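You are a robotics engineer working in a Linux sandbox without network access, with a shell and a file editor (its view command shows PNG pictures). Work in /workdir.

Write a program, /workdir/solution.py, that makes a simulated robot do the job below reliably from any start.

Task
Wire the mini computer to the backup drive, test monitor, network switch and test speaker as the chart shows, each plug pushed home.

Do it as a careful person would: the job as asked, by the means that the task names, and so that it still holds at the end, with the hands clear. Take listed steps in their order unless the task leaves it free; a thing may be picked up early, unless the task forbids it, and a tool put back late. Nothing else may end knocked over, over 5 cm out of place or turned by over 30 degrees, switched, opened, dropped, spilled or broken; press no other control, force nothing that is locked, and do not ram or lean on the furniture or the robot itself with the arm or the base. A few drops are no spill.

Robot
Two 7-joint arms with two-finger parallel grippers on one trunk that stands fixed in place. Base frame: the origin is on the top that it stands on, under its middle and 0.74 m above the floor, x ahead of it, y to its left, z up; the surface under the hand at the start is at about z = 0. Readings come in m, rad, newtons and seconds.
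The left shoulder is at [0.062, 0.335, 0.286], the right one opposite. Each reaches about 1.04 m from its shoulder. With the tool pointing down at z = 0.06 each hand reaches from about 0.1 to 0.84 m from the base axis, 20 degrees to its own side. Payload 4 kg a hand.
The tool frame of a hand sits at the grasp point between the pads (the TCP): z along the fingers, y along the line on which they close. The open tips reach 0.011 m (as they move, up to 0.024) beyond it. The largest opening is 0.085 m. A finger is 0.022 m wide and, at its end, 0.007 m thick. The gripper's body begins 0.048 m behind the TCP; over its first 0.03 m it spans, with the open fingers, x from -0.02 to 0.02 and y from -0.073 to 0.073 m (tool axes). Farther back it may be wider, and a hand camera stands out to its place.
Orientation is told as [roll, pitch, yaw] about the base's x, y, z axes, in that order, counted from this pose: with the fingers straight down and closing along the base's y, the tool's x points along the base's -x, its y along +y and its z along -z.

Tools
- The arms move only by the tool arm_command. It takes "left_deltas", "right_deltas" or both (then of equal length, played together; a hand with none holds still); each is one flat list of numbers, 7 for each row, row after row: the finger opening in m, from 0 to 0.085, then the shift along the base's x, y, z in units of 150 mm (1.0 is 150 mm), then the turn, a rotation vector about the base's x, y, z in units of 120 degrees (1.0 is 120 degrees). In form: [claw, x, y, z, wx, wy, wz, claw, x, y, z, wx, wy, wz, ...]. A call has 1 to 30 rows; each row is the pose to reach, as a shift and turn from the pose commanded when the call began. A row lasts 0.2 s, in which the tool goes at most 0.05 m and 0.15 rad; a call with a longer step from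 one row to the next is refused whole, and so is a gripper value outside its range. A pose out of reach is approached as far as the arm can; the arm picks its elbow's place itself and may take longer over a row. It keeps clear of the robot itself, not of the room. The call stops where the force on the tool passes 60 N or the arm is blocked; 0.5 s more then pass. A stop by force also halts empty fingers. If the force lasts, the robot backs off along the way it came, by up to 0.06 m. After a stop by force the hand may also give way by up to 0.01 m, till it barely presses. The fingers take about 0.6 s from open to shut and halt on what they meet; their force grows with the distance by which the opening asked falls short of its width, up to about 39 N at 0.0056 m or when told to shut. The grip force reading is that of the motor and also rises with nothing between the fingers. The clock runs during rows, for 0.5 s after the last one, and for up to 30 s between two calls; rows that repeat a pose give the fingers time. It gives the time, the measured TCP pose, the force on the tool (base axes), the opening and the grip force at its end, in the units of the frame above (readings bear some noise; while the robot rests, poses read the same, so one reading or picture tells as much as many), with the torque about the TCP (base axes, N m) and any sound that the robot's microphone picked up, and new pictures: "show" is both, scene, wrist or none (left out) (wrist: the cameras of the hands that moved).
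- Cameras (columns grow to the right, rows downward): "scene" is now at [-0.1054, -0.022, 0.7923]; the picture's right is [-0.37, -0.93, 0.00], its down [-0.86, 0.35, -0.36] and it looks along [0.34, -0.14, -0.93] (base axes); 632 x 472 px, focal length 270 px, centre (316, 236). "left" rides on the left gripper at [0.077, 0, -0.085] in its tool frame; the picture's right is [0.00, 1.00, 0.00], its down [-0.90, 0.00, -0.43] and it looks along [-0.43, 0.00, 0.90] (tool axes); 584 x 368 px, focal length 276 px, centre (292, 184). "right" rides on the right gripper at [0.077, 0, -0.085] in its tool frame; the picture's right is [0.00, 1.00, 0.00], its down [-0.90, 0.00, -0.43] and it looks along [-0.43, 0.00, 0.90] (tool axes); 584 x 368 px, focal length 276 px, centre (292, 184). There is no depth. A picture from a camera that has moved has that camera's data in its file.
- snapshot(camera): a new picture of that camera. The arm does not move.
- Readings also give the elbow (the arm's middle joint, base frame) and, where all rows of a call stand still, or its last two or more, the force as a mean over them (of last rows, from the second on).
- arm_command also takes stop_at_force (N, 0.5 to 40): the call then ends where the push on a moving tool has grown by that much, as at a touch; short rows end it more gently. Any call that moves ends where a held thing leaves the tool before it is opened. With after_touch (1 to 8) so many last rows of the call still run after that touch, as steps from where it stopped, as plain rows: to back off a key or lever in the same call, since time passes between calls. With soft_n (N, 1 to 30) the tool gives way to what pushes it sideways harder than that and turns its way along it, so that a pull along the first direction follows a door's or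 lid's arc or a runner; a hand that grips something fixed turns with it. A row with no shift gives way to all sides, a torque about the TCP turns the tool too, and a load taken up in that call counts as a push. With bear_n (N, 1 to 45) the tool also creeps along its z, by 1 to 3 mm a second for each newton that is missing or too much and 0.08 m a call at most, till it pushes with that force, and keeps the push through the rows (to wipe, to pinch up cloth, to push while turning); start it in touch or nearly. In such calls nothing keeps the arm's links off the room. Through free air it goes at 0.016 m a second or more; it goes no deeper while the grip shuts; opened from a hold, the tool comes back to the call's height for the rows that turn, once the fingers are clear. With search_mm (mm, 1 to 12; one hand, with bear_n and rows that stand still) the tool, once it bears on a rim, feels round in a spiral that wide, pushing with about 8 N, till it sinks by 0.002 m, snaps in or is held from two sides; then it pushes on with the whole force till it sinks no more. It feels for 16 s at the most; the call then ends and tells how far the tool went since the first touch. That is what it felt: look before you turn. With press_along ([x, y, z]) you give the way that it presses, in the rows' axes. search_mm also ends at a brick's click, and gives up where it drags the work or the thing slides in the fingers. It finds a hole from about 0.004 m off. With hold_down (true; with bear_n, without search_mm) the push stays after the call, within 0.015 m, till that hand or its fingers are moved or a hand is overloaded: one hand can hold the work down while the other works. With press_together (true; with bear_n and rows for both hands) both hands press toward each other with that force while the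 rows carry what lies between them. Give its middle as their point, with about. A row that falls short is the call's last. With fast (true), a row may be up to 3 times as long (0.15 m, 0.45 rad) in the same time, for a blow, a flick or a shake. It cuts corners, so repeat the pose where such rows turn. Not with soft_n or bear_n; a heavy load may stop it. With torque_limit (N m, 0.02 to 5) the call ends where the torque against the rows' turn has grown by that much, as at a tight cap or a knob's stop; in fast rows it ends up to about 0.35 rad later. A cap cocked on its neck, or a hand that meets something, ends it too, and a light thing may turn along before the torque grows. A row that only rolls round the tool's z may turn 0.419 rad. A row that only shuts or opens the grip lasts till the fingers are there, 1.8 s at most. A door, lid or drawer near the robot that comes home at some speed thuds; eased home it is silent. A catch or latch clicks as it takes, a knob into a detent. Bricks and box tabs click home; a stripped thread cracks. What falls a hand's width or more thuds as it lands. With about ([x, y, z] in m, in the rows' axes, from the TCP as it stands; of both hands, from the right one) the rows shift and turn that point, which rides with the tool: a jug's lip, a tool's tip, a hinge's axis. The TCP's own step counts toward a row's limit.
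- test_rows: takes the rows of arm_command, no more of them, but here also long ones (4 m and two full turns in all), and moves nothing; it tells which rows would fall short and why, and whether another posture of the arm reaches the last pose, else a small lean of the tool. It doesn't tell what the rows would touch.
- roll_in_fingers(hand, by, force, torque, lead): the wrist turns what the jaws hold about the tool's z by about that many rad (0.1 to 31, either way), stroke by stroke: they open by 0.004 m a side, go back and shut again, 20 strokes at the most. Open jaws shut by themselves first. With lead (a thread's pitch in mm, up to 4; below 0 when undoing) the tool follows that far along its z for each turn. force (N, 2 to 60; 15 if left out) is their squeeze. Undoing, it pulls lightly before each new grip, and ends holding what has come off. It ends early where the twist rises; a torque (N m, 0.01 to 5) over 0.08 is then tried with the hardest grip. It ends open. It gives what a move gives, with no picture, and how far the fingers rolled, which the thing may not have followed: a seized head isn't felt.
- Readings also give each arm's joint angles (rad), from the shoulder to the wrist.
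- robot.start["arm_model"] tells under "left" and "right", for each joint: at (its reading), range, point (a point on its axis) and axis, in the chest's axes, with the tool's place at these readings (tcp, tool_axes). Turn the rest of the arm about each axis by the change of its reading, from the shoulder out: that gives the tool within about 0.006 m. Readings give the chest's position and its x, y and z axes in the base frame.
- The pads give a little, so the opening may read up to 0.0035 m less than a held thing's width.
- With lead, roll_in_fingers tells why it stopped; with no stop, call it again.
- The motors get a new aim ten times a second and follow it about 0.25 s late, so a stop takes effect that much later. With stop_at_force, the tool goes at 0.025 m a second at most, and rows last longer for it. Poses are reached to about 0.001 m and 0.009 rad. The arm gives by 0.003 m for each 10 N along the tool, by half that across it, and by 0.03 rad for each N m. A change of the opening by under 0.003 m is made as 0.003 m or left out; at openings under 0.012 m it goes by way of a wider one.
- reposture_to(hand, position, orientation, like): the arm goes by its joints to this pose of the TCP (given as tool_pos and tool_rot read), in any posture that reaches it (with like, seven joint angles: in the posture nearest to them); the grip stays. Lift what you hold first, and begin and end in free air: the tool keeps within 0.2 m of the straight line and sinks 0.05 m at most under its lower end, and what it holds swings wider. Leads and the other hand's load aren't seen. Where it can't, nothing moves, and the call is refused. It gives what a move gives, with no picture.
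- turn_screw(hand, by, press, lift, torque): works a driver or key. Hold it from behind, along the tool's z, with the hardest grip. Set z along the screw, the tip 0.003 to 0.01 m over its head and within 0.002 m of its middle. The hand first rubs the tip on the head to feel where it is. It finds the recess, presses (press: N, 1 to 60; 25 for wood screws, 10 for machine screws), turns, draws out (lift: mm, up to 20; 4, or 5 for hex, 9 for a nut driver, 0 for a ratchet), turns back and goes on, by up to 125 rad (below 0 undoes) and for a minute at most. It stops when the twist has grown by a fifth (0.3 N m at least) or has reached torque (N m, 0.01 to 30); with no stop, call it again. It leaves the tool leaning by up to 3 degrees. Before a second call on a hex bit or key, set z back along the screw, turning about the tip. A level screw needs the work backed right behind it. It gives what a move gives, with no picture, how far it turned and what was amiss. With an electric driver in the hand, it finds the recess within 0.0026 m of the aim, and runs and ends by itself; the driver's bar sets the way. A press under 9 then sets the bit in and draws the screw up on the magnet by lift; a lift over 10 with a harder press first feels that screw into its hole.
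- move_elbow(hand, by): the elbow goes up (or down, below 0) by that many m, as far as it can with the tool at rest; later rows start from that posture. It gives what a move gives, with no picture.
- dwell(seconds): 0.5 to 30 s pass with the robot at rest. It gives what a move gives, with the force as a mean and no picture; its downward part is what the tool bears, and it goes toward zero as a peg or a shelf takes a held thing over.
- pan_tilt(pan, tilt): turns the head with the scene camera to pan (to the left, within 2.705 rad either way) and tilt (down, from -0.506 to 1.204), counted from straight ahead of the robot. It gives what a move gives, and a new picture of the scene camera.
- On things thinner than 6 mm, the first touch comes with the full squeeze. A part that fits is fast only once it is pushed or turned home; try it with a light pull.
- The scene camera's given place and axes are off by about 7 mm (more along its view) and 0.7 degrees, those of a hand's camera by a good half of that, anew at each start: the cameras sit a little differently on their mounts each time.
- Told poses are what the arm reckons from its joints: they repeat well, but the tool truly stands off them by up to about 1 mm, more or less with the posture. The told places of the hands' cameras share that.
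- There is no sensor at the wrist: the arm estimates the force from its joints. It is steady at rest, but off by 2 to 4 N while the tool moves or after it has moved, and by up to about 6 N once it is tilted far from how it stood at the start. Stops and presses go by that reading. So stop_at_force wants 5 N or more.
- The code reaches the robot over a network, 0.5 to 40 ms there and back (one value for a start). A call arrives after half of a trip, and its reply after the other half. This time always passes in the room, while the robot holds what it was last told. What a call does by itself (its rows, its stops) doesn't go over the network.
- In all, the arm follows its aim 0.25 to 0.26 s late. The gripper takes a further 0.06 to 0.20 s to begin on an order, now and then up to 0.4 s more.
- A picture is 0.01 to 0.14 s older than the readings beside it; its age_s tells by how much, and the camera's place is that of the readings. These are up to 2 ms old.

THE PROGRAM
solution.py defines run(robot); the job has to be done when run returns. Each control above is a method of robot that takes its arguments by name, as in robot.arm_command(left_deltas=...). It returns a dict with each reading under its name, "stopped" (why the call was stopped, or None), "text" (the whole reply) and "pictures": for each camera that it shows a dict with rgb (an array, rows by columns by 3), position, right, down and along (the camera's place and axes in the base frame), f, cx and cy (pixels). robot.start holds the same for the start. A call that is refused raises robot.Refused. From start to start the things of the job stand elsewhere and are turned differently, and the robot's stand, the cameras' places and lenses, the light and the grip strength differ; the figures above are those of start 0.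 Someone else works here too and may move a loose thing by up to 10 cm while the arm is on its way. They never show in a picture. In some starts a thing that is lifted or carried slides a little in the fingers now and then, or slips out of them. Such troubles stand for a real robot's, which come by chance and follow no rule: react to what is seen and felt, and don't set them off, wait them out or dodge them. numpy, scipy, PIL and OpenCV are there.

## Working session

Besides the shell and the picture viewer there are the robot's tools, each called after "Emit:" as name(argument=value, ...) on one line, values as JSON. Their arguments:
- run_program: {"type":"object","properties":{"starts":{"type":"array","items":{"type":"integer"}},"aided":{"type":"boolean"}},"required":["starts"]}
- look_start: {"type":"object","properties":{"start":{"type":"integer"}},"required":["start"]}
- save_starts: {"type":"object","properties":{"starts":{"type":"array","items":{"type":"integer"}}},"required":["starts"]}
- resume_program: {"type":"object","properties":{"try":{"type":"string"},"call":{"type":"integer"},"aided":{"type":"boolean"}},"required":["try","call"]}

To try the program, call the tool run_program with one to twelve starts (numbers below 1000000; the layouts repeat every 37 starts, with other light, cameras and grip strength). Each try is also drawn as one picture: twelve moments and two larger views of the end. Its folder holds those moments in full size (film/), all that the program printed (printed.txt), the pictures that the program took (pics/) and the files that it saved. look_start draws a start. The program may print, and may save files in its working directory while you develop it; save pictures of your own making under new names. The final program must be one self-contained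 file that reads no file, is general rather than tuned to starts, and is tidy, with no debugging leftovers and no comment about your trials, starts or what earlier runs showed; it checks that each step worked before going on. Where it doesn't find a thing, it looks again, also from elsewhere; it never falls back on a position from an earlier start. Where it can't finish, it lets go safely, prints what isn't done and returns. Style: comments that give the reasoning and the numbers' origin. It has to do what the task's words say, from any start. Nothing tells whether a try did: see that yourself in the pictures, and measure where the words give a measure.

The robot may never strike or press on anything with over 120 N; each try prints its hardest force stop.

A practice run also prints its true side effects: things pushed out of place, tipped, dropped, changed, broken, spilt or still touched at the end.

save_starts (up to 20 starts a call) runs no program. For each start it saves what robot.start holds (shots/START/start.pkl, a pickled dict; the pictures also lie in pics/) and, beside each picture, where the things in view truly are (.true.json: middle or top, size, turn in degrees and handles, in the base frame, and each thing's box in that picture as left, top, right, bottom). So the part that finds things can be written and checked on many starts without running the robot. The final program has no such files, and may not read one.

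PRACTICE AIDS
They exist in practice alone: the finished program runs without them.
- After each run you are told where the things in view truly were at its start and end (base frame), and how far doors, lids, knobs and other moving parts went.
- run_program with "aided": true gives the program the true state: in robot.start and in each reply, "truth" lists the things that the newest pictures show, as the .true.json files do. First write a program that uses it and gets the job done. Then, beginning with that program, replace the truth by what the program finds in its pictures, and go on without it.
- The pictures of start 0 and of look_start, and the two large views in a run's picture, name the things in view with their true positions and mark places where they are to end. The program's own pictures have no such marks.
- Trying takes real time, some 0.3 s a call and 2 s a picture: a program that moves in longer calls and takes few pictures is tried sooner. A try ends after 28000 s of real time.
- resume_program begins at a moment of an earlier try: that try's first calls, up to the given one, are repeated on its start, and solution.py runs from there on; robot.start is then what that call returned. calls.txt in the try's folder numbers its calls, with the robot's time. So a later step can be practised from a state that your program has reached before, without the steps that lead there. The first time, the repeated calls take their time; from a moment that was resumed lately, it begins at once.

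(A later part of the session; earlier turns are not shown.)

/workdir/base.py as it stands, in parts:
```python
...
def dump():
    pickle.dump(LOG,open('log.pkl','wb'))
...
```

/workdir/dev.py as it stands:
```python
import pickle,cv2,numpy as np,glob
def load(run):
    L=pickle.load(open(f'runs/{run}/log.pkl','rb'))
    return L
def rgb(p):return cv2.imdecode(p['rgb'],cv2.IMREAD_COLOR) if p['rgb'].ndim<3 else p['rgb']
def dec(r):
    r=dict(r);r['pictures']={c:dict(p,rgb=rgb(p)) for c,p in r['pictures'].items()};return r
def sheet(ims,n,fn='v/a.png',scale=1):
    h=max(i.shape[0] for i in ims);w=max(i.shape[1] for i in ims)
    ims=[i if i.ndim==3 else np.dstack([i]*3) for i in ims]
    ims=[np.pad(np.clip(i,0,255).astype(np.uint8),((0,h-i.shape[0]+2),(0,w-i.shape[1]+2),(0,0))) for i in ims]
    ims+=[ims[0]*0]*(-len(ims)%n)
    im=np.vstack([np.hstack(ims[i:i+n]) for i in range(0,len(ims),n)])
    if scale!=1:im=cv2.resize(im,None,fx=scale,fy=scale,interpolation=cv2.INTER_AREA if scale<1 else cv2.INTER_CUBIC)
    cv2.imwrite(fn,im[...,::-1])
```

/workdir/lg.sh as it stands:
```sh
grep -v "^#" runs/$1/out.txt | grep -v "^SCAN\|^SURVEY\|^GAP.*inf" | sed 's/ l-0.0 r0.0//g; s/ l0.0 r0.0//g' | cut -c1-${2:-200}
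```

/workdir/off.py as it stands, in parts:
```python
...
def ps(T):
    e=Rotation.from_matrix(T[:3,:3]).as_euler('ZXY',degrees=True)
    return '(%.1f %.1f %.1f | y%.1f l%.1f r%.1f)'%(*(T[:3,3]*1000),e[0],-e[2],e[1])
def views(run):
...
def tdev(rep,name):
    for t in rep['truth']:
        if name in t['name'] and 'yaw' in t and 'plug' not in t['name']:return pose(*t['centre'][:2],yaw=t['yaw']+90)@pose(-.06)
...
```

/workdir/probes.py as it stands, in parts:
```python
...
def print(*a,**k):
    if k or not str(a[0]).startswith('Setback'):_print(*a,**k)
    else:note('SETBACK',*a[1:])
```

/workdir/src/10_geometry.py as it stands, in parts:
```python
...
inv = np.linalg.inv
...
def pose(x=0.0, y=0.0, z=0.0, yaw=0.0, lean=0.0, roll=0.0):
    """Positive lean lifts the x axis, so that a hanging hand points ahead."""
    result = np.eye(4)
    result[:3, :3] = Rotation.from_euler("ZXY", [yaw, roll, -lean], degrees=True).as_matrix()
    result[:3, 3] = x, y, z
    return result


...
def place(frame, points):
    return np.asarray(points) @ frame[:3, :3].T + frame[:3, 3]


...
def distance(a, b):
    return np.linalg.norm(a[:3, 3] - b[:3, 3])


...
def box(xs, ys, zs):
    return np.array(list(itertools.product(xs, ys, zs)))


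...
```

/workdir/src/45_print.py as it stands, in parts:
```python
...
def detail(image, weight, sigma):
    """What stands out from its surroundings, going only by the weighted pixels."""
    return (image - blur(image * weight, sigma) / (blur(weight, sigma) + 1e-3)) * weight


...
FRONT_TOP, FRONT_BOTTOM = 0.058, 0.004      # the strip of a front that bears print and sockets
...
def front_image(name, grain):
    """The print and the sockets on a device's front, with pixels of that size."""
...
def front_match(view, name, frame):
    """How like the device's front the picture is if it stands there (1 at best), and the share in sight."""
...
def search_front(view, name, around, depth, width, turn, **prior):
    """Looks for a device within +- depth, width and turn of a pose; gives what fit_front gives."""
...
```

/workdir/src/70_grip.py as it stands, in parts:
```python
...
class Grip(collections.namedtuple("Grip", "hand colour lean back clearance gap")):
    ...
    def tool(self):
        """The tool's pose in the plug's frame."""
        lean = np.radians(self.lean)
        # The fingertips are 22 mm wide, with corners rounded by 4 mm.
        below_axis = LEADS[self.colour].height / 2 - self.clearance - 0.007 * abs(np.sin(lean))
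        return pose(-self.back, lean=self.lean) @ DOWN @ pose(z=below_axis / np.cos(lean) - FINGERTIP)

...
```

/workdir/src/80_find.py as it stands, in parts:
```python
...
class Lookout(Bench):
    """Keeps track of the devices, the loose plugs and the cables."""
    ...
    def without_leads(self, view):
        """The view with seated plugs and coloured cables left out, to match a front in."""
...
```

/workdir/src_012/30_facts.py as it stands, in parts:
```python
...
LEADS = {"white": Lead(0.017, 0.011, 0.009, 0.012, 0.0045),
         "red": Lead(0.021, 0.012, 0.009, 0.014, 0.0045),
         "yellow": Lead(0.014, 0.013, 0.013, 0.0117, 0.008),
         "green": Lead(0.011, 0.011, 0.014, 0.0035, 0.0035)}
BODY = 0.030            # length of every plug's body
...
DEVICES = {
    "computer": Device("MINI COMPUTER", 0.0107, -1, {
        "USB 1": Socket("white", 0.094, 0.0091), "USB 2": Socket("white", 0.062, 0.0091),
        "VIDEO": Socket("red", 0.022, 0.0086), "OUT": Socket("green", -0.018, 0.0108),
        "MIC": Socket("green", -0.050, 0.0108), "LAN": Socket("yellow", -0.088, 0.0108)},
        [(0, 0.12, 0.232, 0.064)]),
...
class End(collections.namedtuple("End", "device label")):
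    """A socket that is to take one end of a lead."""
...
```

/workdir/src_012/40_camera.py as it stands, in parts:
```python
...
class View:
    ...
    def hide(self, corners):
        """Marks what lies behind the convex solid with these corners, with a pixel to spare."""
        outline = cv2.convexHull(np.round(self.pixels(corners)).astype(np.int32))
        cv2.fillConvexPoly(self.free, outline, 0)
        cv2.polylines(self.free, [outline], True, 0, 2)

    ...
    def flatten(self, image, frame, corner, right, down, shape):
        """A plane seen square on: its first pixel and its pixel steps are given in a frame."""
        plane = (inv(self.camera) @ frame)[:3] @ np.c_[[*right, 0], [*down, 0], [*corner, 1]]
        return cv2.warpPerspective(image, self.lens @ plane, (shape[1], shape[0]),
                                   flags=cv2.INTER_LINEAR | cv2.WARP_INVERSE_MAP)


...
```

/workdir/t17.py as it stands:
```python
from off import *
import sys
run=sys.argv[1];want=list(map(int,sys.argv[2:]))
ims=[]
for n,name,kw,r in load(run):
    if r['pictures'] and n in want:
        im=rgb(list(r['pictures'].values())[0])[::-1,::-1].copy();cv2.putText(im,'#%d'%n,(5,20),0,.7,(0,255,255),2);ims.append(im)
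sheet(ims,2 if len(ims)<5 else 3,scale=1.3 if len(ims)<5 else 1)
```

View /workdir/runs/016_start3/film.png

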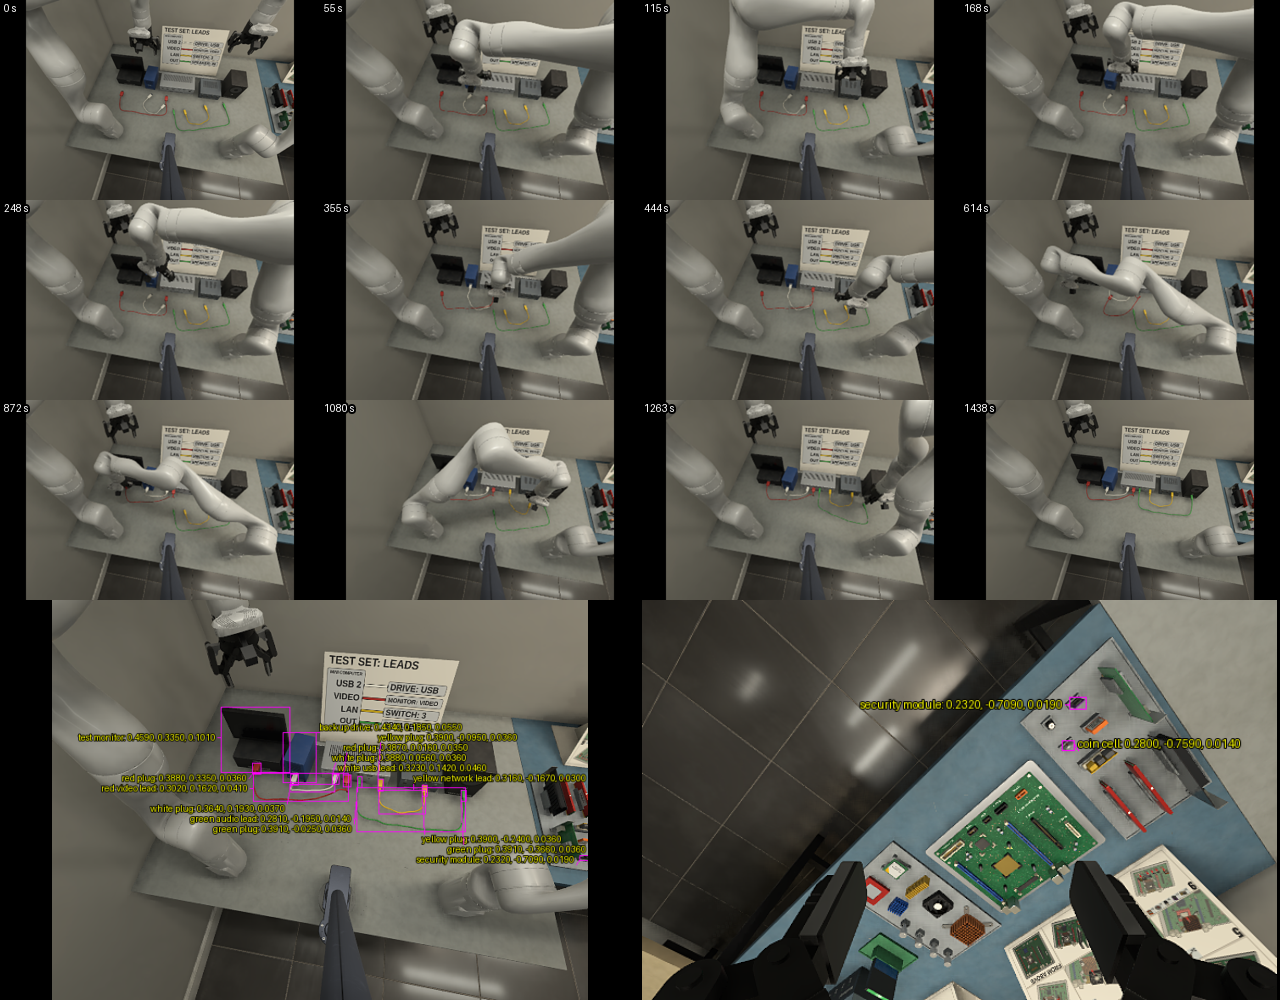

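```bash
cd /workdir && python3 t17.py 016_start3 76 116 153 200 209 223 265 278 305
```

```text
(no output)
```

View /workdir/v/a.png

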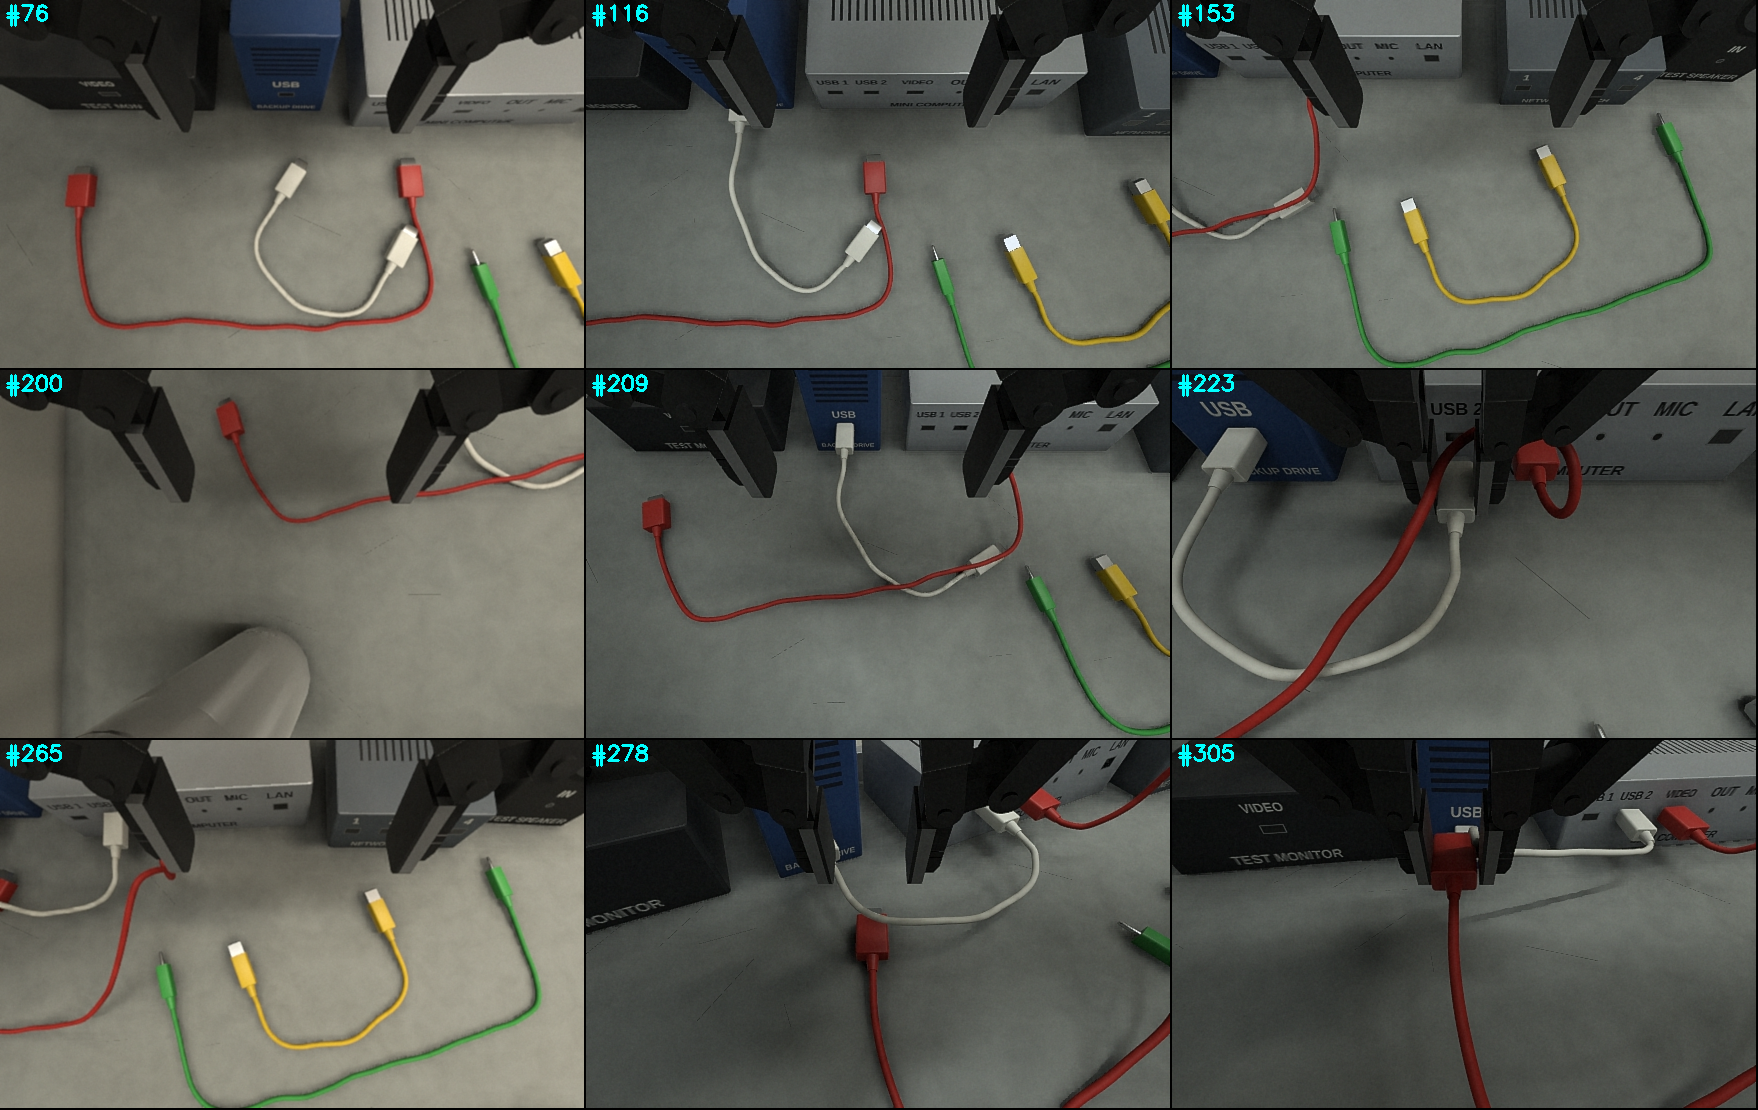

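```bash
cd /workdir && sh lg.sh 016_start4 170 | grep -v "^HELD\|^CARRIED\|^SHIFT\|^GAP" | cut -c1-150; grep -n "PIC\|^PLAN\|SETBACK" runs/016_start4/out.txt | awk -F'[: ]' '{printf "%s ",($2=="PLAN"?"\nPLAN":$2)}' | head -8
```

```text
DEV {'drive': '(386 70 y4)', 'monitor': '(398 234 y0)', 'computer': '(384 -108 y1)', 'switch': '(375 -326 y10)', 'speaker': '(375 -453 y-11)'}
CHART ['USB 2', 'USB', 'VIDEO', 'VIDEO', 'LAN', '3', 'OUT', 'IN']
PLAN ('drive', 'USB') left ((5, 0.02, 0.001, 0.007), '(297 63 y-10)', '(397.5 76.0 36.0 | y0.3)', 0) cpu 31
PRESS [0.  0.7] SNAP peak 20 [ 1.6 -0.3 -0. ] [-20.   1.   0.] -8.9:0 -7.5:0 -6.5:3 -5.9:5 -5.0:6 -4.2:9 -3.9:11 -2.5:12 -2.4:15 -2.4:18 1.4:16 1.6:20
PLAN ('computer', 'USB 2') left ((10, 0.02, 0.001, 0.007), '(279 -70 y-50)', '(397.5 -45.9 36.0 | y0.0)', 0) cpu 35
PRESS [0.  0.7] SNAP peak 16 [ 0.8 -0.4 -0.3] [-16.   1.   2.] -8.7:-1 -7.5:0 -7.5:3 -6.1:5 -6.0:8 -5.7:10 -4.4:10 -4.3:14 -3.5:15 -0.4:15 0.8:16
SETBACK no arm can take the plug to its socket
SETBACK no arm can take the plug to its socket
SETBACK no arm can take the plug to its socket
PLAN ('monitor', 'VIDEO') right ((15, 0.02, 0.001, 0.007), '(354 294 y5)', '(398.7 234.7 36.0 | y-0.0)', 0) cpu 802
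PRESS [0.  0.7] SNAP peak 25 [ 0.7 -0.1  0.1] [-24.  -3.   1.] -8.7:1 -7.9:3 -7.4:6 -6.7:7 -6.3:9 -5.9:10 -5.8:12 -4.9:14 -4.5:15 -4.5:16 -3.3:19 -3.4
PLAN ('computer', 'LAN') right ((0, 0.015, 0.001, 0.007), '(340 -152 y-28)', '(350.0 -196.3 6.5 | y-0.0)', 0) ((5, 0.02, 0.001, 0.007), '(350 -196 y0)
PRESS [0.  0.7] SNAP peak 16 [-0.5 -0.8  0.2] [-16.  -0.   1.] -13.0:0 -11.2:1 -10.8:3 -9.6:4 -7.0:4 -6.7:7 -6.7:9 -5.9:11 -4.9:12 -2.8:12 -0.8:11 -0.
PLAN ('switch', '3') left ((10, 0.015, 0.001, 0.007), '(318 -343 y-23)', '(350.0 -307.3 6.5 | y-0.0)', 0) ((10, 0.02, 0.001, 0.007), '(350 -307 y0)', 
PRESS [0.  0.7] SNAP peak 14 [1.  0.3 0.1] [-14.   1.   0.] -12.9:-1 -11.0:-0 -9.3:1 -8.6:3 -7.9:5 -6.0:5 -5.5:6 -4.9:7 -4.6:9 -3.3:9 -3.1:12 -2.0:11 
PLAN ('computer', 'OUT') left ((5, 0.02, 0.001, 0.007), '(252 -91 y10)', '(397.6 -125.5 36.0 | y0.1)', 0) cpu 812
PRESS [0.  0.7] SNAP peak 16 [ 1.6  0.2 -0.2] [-16.   0.   2.] -13.7:0 -11.8:1 -11.0:3 -8.7:4 -8.2:5 -5.9:4 -5.3:6 -4.4:8 -3.9:9 -2.9:12 -1.8:13 0.6:1
PLAN ('speaker', 'IN') right ((0, 0.015, 0.001, 0.007), '(311 -421 y10)', '(325.0 -491.7 5.5 | y30.0)', 0) ((20, 0.02, 0.001, 0.007), '(325 -492 y30)'
PRESS [0.  0.7] SNAP peak 23 [ 0.3 -0.3 -1.2] [-23.  -2.   2.] -14.2:0 -12.7:2 -10.9:3 -9.6:6 -9.1:8 -6.6:5 -6.0:9 -5.2:13 -4.9:15 -4.5:18 -3.8:20 -0.
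SETBACK no arm can take the plug to its socket
SETBACK no arm can take the plug to its socket
SETBACK no arm can take the plug to its socket
SETBACK no arm can take the plug to its socket
SETBACK no arm can take the plug to its socket
SETBACK no arm can take the plug to its socket
cpu 1609
#4 #5 #10 #11 #16 #20 #25 #29 #33 #37 #42 #46 #50 #54 #58 #65 #69 #76 #80 
PLAN #84 #88 #106 #110 #117 #121 
PLAN #125 #129 #146 #150 SETBACK #154 #158 SETBACK #162 #166 SETBACK #171 #175 #182 #187 
PLAN #192 #196 #217 #221 
PLAN #225 #232 #235 #254 #258 #265 #269 #276 #280 #284 
PLAN #288 #295 #298 #318 #322 
PLAN #326 #330 #349 #353 #361 #365 #372 #376 
PLAN #380 #387 #390 #409 #413 #417 #422 #427 #431 #435 SETBACK #439 #443 SETBACK #447 #451 SETBACK #455 #459 #463 #468 #473 #477 #481 SETBACK #485 #489 SETBACK #493 #497 SETBACK #501 #505 #509 #514 #519 
```

```bash
cd /workdir && sh lg.sh 016_start5 170 | grep -v "^HELD\|^CARRIED\|^SHIFT\|^GAP" | cut -c1-150 | head -32; grep -n "PIC\|^PLAN\|SETBACK" runs/016_start5/out.txt | awk -F'[: ]' '{printf "%s ",($2=="PLAN"?"\nPLAN":$2)}' | head -9
```

```text
DEV {'drive': '(399 181 y0)', 'monitor': '(399 334 y0)', 'computer': '(399 -1 y-0)', 'switch': '(391 -205 y1)', 'speaker': '(391 -362 y8)'}
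CHART ['USB 2', 'USB', 'VIDEO', 'VIDEO', 'LAN', '3', 'OUT', 'IN']
PLAN ('drive', 'USB') right ((15, 0.02, 0.001, 0.007), '(338 170 y-24)', '(399.2 180.6 36.0 | y0.2)', 0) cpu 32
PRESS [0.  0.7] SNAP peak 22 [ 0.   0.4 -0.1] [-22.  -2.   2.] -9.3:3 -8.6:3 -7.4:6 -7.3:8 -6.7:10 -5.6:12 -5.5:15 -4.6:15 -4.3:17 -4.2:19 -1.7:17 -0.
PLAN ('computer', 'VIDEO') right ((5, 0.02, 0.001, 0.007), '(366 49 y7)', '(399.8 21.1 36.0 | y0.0)', 0) cpu 36
PRESS [0.  0.7] SNAP peak 23 [ 0.7 -0.3  0. ] [-23.   0.   1.] -8.8:0 -8.2:1 -7.5:5 -6.7:6 -6.4:9 -6.0:11 -5.1:13 -4.2:15 -3.4:18 -3.3:20 -3.3:23 0.6:
PLAN ('computer', 'USB 2') right ((10, 0.006, 0.0052, 0.007), '(299 28 y-51)', '(350.0 60.9 5.5 | y-0.0)', 0) ((5, 0.02, 0.001, 0.007), '(350 61 y0)',
SETBACK the right arm was stopped on its way
PLAN ('computer', 'USB 2') right ((0, 0.015, 0.0052, 0.0035), '(305 31 y-44)', '(325.0 81.1 5.5 | y-0.0)', 0) ((5, 0.02, 0.001, 0.007), '(325 81 y0)',
SETBACK the fingers did not shut on the plug alone
PLAN ('computer', 'USB 2') right ((20, 0.006, 0.0052, 0.007), '(306 31 y-43)', '(350.0 101.1 5.5 | y-0.0)', 0) ((5, 0.02, 0.001, 0.007), '(350 101 y0)
SETBACK the fingers did not shut on the plug alone
PLAN ('monitor', 'VIDEO') right ((20, 0.02, 0.001, 0.007), '(353 370 y20)', '(399.5 335.1 36.0 | y-0.0)', 0) cpu 66
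PRESS [0.  0.7] SNAP peak 17 [-0.6 -0.2  0.2] [-17.  -2.   1.] -9.7:0 -8.8:2 -8.5:4 -7.8:6 -7.6:7 -7.4:10 -7.1:12 -5.7:13 -5.6:14 -4.9:15 -4.8:17 -0.7
DEV {'drive': '(399 181 y0)', 'monitor': '(400 335 y-0)', 'computer': '(370 32 y-12)', 'switch': '(391 -205 y1)', 'speaker': '(391 -362 y8)'}
PLAN ('computer', 'LAN') right ((10, 0.006, 0.001, 0.007), '(197 -30 y59)', '(200.0 -37.2 6.5 | y-0.0)', 0) ((5, 0.02, 0.001, 0.007), '(200 -37 y0)', 
PRESS [0.  0.7] NO peak 50 [ 38.7 -11.3   0.6] [-50.  -2.   4.] -13.0:-1 -11.6:2 -11.2:5 -10.1:8 -8.9:8 -8.0:11 -5.6:8 -5.5:12 -2.1:12 0.2:12 1.8:10 3
PLAN ('computer', 'LAN') right ((5, 0.02, -0.003, 0.007), '(395 -74 y0)', '(400.5 -73.5 36.0 | y0.2)', 0) cpu 82
PRESS [0 0] SNAP peak 16 [ 1.7  0.3 -0.1] [-16.  -0.   4.] -5.7:3 -4.4:5 -3.7:8 -3.6:10 -2.5:10 -0.6:11 1.2:11 1.7:16
PLAN ('switch', '3') left ((10, 0.015, 0.001, 0.007), '(275 -226 y-46)', '(325.0 -220.8 6.5 | y-0.0)', 0) ((5, 0.02, 0.001, 0.007), '(325 -221 y0)', '
PRESS [0.  0.7] SNAP peak 22 [-0.7 -0.2 -0. ] [-22.   1.   1.] -12.9:0 -11.6:0 -11.0:3 -10.2:5 -8.6:5 -7.2:6 -7.1:8 -6.1:9 -5.9:11 -5.9:14 -5.2:15 -4.
SETBACK the left arm was stopped on its way
SETBACK the left arm was stopped on its way
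SETBACK the left arm was stopped on its way
PLAN ('speaker', 'IN') right ((0, 0.015, 0.001, 0.007), '(333 -377 y10)', '(375.0 -431.1 5.5 | y30.0)', 0) ((20, 0.02, 0.001, 0.007), '(375 -431 y30)'
PRESS [0.  0.7] SNAP peak 20 [-0.3  0.3 -0.1] [-20.  -1.   1.] -13.8:-1 -11.9:-1 -10.7:2 -9.8:5 -8.3:4 -7.0:6 -5.8:10 -5.1:14 -4.6:16 -2.7:16 -0.6:14 
SETBACK the left arm was stopped on its way
SETBACK the left arm was stopped on its way
PLAN ('computer', 'USB 2') left ((10, 0.024, 0.001, 0.0035), '(354 81 y-8)', '(350.0 136.3 5.5 | y-0.0)', 0) ((5, 0.02, 0.001, 0.007), '(350 136 y0)',
PRESS [0.  0.7] SNAP peak 27 [1.6 0.2 0.3] [-27.  -1.   4.] -8.9:-0 -7.2:-0 -6.5:2 -5.7:4 -4.9:6 -3.9:9 -3.9:12 -3.7:13 -3.3:17 -3.2:18 -2.2:21 -0.2:2
SETBACK a plug is nowhere to be seen
SETBACK a plug is nowhere to be seen
#4 #5 #10 #11 #16 #20 #25 #29 #33 #36 #40 #44 #48 #52 #56 #63 #67 
PLAN #72 #76 #95 #99 #106 #110 
PLAN #114 #118 #137 #141 
PLAN #145 SETBACK #154 #158 
PLAN #162 SETBACK #170 #174 
PLAN #178 #185 SETBACK #192 #196 #203 #208 
PLAN #213 #217 #236 #240 #244 #248 #252 #259 #263 #267 
PLAN #271 #278 #281 #329 
PLAN #333 #351 #355 #362 #366 #370 
```

```bash
cd /workdir && python3 - <<'E'
from off import *
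ims=[]
for run,want in (('016_start4',(80,121,150,419+3)),('016_start5',(67,110,141,158,185))):
    for n,name,kw,r in load(run):
        if r['pictures'] and n in want:
            im=rgb(list(r['pictures'].values())[0])[::-1,::-1].copy();cv2.putText(im,run[-1]+' #%d'%n,(5,20),0,.7,(0,255,255),2);ims.append(im)
sheet(ims,3,scale=1)
E
```

```text
(no output)
```

View /workdir/v/a.png

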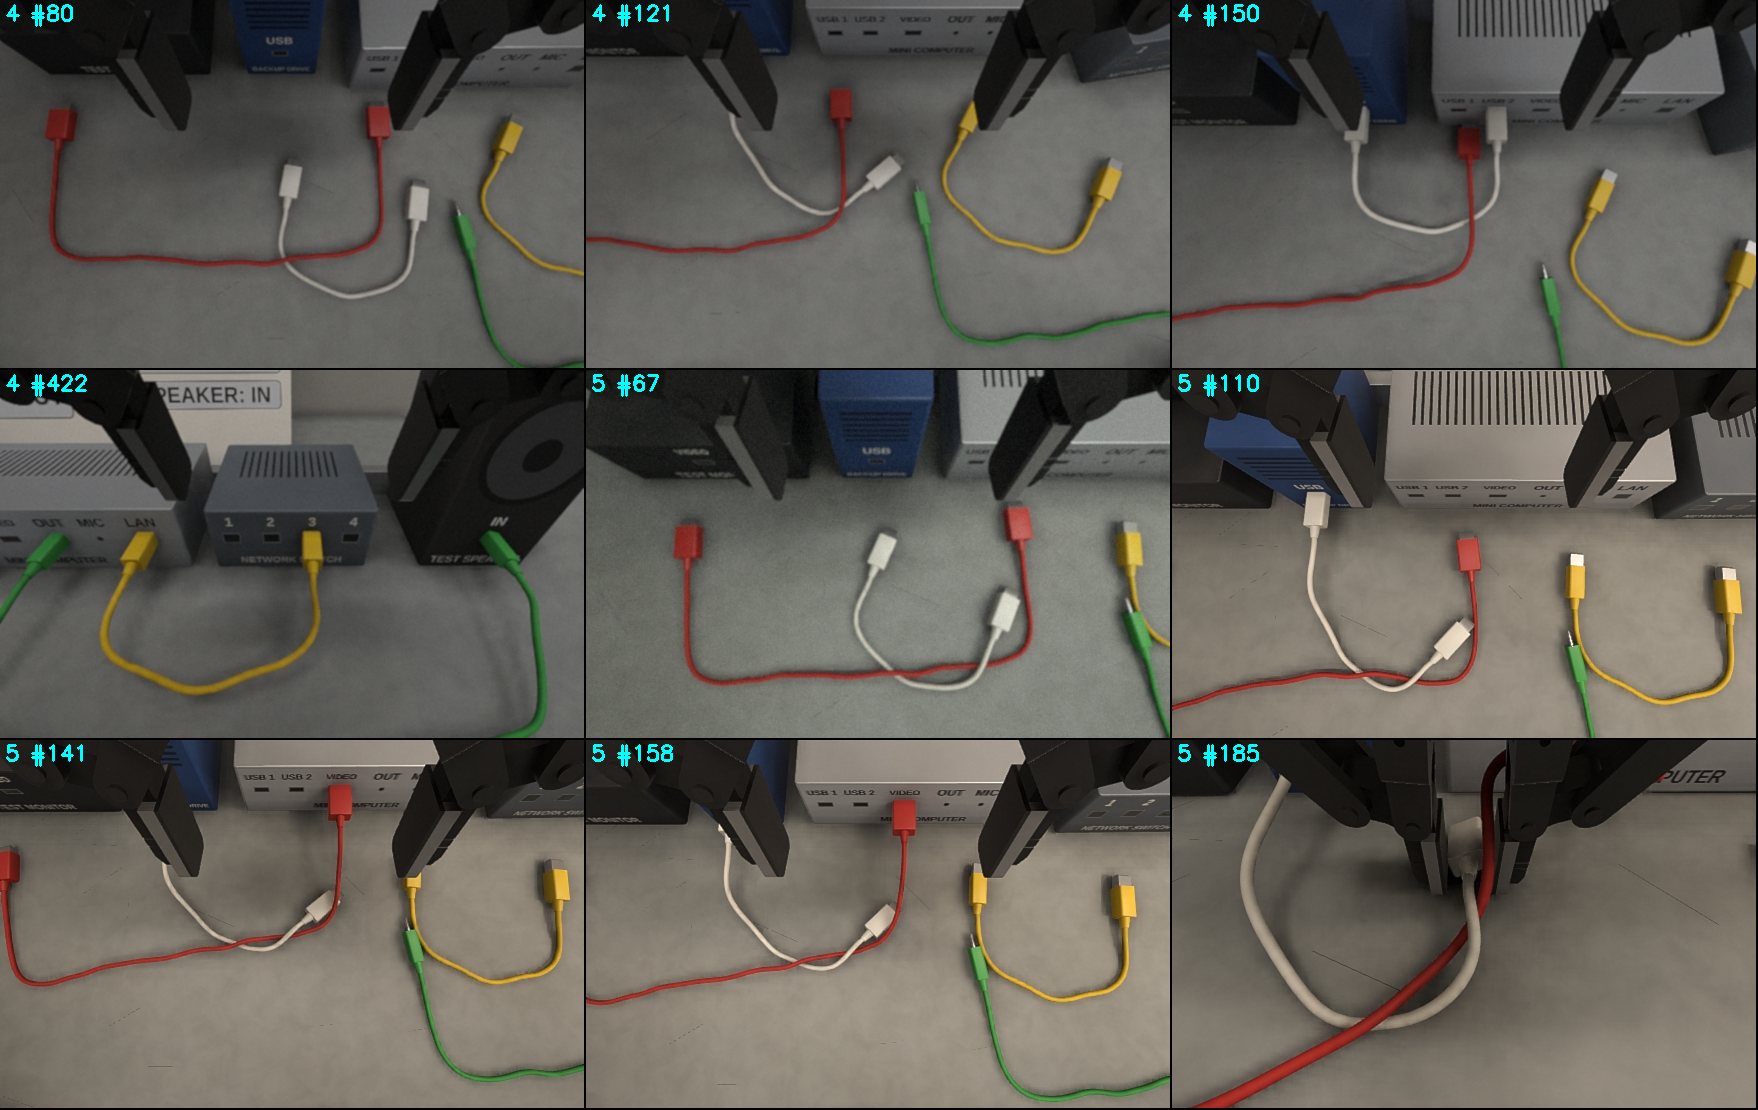

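```bash
cd /workdir
grep -B9 -A2 SETBACK runs/016_start2/out.txt | cut -c1-330 | sed 's/ q \[.*\] ey[-0-9.]*//'; grep -B3 -A1 "passed its limit" runs/016_start6/out.txt | cut -c1-130 | sed 's/ q \[.*//'
```

```text
#323 arm l t718 (294.6 -22.5 25.7 | y-6.1 l5.0 r0.0) F [0.6 0.4 3.1] o24.3 
#324 arm l t719 (294.6 -22.5 25.9 | y-6.1 l5.0 r0.0) F [0.7 0.1 4. ] o10.8 
HELD (-0.2 0.0 -0.4 | y-0.0 l0.0 r0.0) true (-1.1 0.8 0.5 | y0.1 l0.0 r-0.0)
#325 arm l t727 (350.7 -20.4 56.4 | y0.1 l4.8 r0.0) F [1.1 1.4 0.8] o10.8 PIC
CARRIED true (-1.2 0.4 0.1 | y-0.1 l0.2 r0.0)
SHIFT -0.5
#326 arm l t732 (295.6 -22.3 95.4 | y-6.6 l4.9 r0.0) F [1.4 2.2 1.2] o10.8 
#327 arm l t735 (295.5 -21.5 26.4 | y-6.6 l4.9 r0.0) F [0.6 0.2 1.4] o10.8 
#328 arm l t736 (295.4 -21.7 26.4 | y-6.6 l4.9 r0.0) F [0.7 0.  1.7] o19.5 
SETBACK the socket is no longer where it was
#329 arm l t739 (302.7 30.6 270.4 | y-6.5 l4.9 r0.0) F [0.1 1.  0.3] o19.5 
#330 rep l t740 (331.2 43.2 270.0 | y-0.2 l20.0 r-0.1) F [-0.6 -0.3 -0.3] o19.5 
#89 arm l t218 (377.2 60.5 56.5 | y0.0 l5.1 r0.1) F [-25.4   0.4   2.9] o16.6
#90 arm l t218 (377.3 60.5 56.6 | y0.0 l4.9 r0.2) F [-30.6   0.3   3.9] o16.6
PRESS [0.  0.7] SNAP peak 30 [ 0.4 -0.3  0.1] [-30.  -0.   1.] -9.1:1 -8.4:3 -7.6:5 -7.2:7 -6.5:9 -6.3:12 -5.1:13 -5.0:16 -4.2:18 
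#91 arm l t219 (384.9 60.9 58.1 | y0.5 l5.6 r-0.3) F [2.  0.7 2.4] o21.8
#92 arm l t221 (365.0 87.4 271.2 | y0.5 l5.6 r-0.4) F [-0.1  1.1  2. ] o24.8
```

```bash
cd /workdir && cat > t19.py <<'E'
from off import *
V=views('016_start2')
for n,tag,v,r in V:
    if tag=='survey' and r['device']=='computer' and n<325:fr=r['frame'];se=r['seated']
    if tag=='carried' and n in(325,) or (tag=='carried' and 325<n<350):
        L=Lookout.__new__(Lookout);L.devices={'computer':fr};L.seated={End(*e) for e in se if e[0]=='computer'}
        w=L.without_leads(v);lead=LEADS['green'];held=r['held']
        w.hide(place(v.tool@held, box((-BODY - 0.06, lead.tip), (-lead.width / 2, lead.width / 2),(-lead.height / 2, lead.height / 2))))
        f,m,s=search_front(w,'computer',fr,.004,.004,0,left=-.018,trust=.03)
        print(n,ps(inv(fr)@f),m,s,front_match(w,'computer',fr))
        if n==325:im=np.vstack([v.rgb[::-1,::-1],(v.rgb*w.free[...,None])[::-1,::-1]]).astype(np.uint8)
sheet([im],1,scale=1.2)
E
python3 t19.py
```

```text
325 (0.6 2.9 0.0 | y0.2 l-0.0 r0.0) 0.397502 0.21868333 (np.float32(0.34643617), np.float32(0.21785441))
344 (-0.7 0.6 0.0 | y0.5 l-0.0 r0.0) 0.48830736 0.22116847 (np.float32(0.35345256), np.float32(0.21759479))
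```

View /workdir/v/a.png

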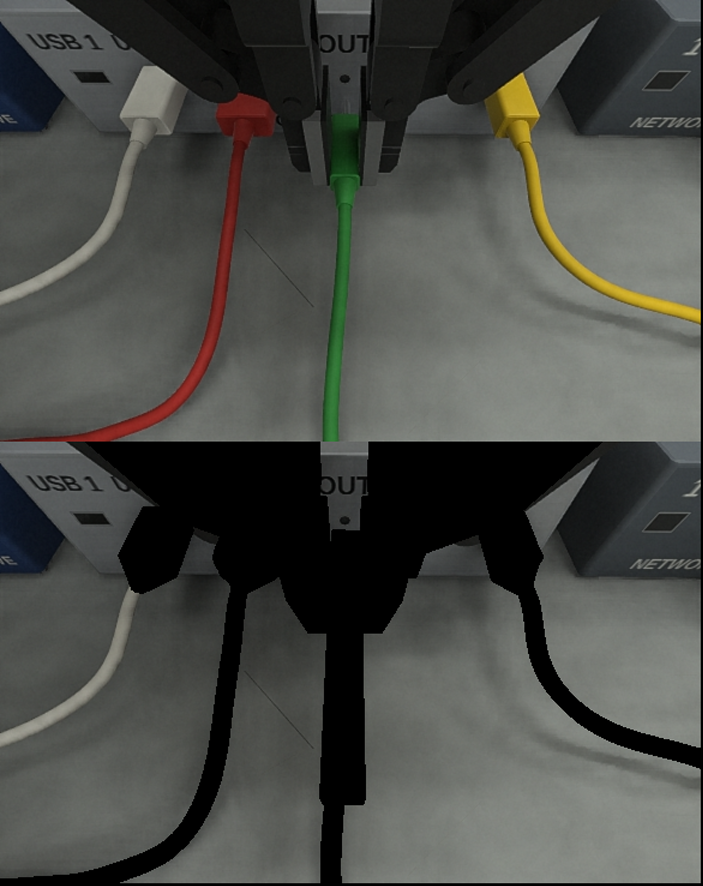

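```bash
cd /workdir && cat > t19.py <<'E'
from off import *
import pickle,os,sys
if not os.path.exists('aims.pkl'):
    D=[]
    for run in ['016_start%d'%k for k in range(10)]+['015_start14','015_start17']:
        V=views(run);dev={}
        for n,tag,v,r in V:
            if tag=='survey':dev[r['device']]=r['frame'];se=r['seated']
            if tag=='scan':dev.update(r['devices']);se=r['seated']
            if tag=='carried':
                P=v.tool@r['held'];best=min(((distance(P,dev[d]@pose(-.026,s.left,.036)),d,l) for d in dev for l,s in DEVICES[d].sockets.items()))
                if best[0]<.02:D.append(dict(run=run,n=n,view=v,held=r['held'],colour=r['colour'],dev=dict(dev),seated=se,end=best[1:],truth=tdev(r,best[1])))
    pickle.dump(D,open('aims.pkl','wb'))
D=pickle.load(open('aims.pkl','rb'))
ims=[];R={}
for d in D:
    v=d['view'];L=Lookout.__new__(Lookout);L.devices=d['dev'];L.seated={End(*e) for e in d['seated']}-{End(*d['end'])}
    w=L.without_leads(v);lead=LEADS[d['colour']];name,label=d['end'];fr=d['dev'][name];left=DEVICES[name].sockets[label].left
    w.hide(place(v.tool@d['held'], box((-BODY - 0.06, lead.tip), (-lead.width / 2, lead.width / 2),(-lead.height / 2, lead.height / 2))))
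    f,m,s=search_front(w,name,fr,.004,.004,0,left=left,trust=.03)
    e=(inv(fr@pose(y=left))@f@pose(y=left))[:2,3]*1000
    R.setdefault(d['end'],[]).append('%.2f(%.1f %.1f)'%(m,*e))
    if d['end']==('computer','OUT') and len(ims)<8:
        grain=.0005;model=front_image(name,grain);plane=fr,(0,grain*(model.shape[1]//2),FRONT_TOP),(0,-grain,0),(0,0,-grain),model.shape
        free=w.flatten(w.free,*plane);seen=w.flatten(w.grey,*plane)
        a=np.clip(128+4*detail(seen,free,5),0,255);b=np.clip(128+200*detail(model,free,5),0,255)
        ims.append(np.dstack([a,b,b]).astype(np.uint8))
for k,v in R.items():print(k,*v)
sheet(ims,2,scale=1.7)
E
python3 t19.py
```

```text
('computer', 'USB 2') 0.80(-0.0 0.1) 0.81(-0.8 -0.3) 0.69(0.2 -0.7) 0.78(0.1 -0.4) 0.75(-0.7 0.5) 0.69(0.1 0.3) 0.79(-0.3 -0.0) 0.75(-0.7 -0.7) 0.79(0.0 -0.1) 0.78(-0.9 0.0) 0.82(0.0 0.1) 0.75(-0.7 -0.0) 0.74(0.3 -0.3)
('drive', 'USB') 0.94(-0.6 0.1) 0.90(0.2 -0.9) 0.84(2.5 -0.3) 0.85(-0.4 -0.2) 0.96(-1.5 -0.0) 0.88(-0.3 0.5) 0.86(-0.5 -0.1) 0.89(0.1 -0.1) 0.89(-1.0 0.3) 0.84(-0.2 0.1) 0.94(-0.8 -0.2) 0.91(-1.0 0.3)
('computer', 'VIDEO') 0.69(-0.1 -0.1) 0.65(-0.5 0.1) 0.58(-0.2 -0.4) 0.68(-0.6 -0.6) 0.66(-1.3 0.1) 0.70(-0.1 -0.4) 0.68(-0.7 -0.7) 0.65(-0.8 -0.3) 0.59(-0.3 -0.3) 0.64(-0.7 0.0) 0.65(-1.2 -0.1) 0.64(-0.3 -0.0)
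('monitor', 'VIDEO') 0.81(-0.1 0.4) 0.81(-0.3 -0.5) 0.77(-0.6 0.1) 0.71(-0.9 -0.5) 0.82(-1.0 0.0) 0.83(-0.3 0.0) 0.73(-0.4 0.1) 0.81(-0.4 0.3) 0.86(-0.8 0.2) 0.77(-2.3 0.0) 0.80(-0.8 0.3) 0.66(-1.0 -0.0)
('computer', 'LAN') 0.71(-0.2 -0.1) 0.77(0.0 0.4) 0.72(0.0 0.4) 0.66(-0.1 0.1) 0.73(-0.1 0.8) 0.76(-0.7 0.2) 0.67(0.2 0.7) 0.75(-0.5 0.2) 0.76(0.2 -0.1) 0.75(-0.1 0.2) 0.77(-0.5 -0.3) 0.74(-0.4 0.0)
('switch', '3') 0.75(-0.4 -0.2) 0.77(-0.3 0.5) 0.70(0.8 0.4) 0.78(-1.7 -0.6) 0.67(-1.0 -0.4) 0.78(-0.5 0.2) 0.72(-0.4 0.2) 0.79(-0.8 0.3) 0.78(-1.4 -0.0) 0.71(-0.3 0.2) 0.74(-0.9 -0.1) 0.73(-0.1 0.1)
('computer', 'OUT') 0.64(0.3 0.3) 0.60(-0.4 0.2) 0.40(0.6 2.9) 0.49(-0.6 0.6) 0.68(-0.7 -0.1) 0.65(-1.2 -0.5) 0.60(0.5 0.4) 0.58(-0.2 0.4) 0.55(-0.1 0.5) 0.60(-1.1 0.2) 0.57(-0.1 0.3) 0.68(-0.4 -0.2) 0.62(-0.7 0.1)
('speaker', 'IN') 0.85(-1.8 0.3) 0.84(-0.5 -0.0) 0.87(-0.1 0.6) 0.79(-0.6 -0.4) 0.92(0.1 0.1) 0.89(-1.4 0.6) 0.91(-0.6 -0.1) 0.91(-0.4 0.2) 0.91(-0.4 -0.3) 0.88(-0.5 -0.2) 0.82(-1.6 -0.2) 0.83(0.0 0.2)
```

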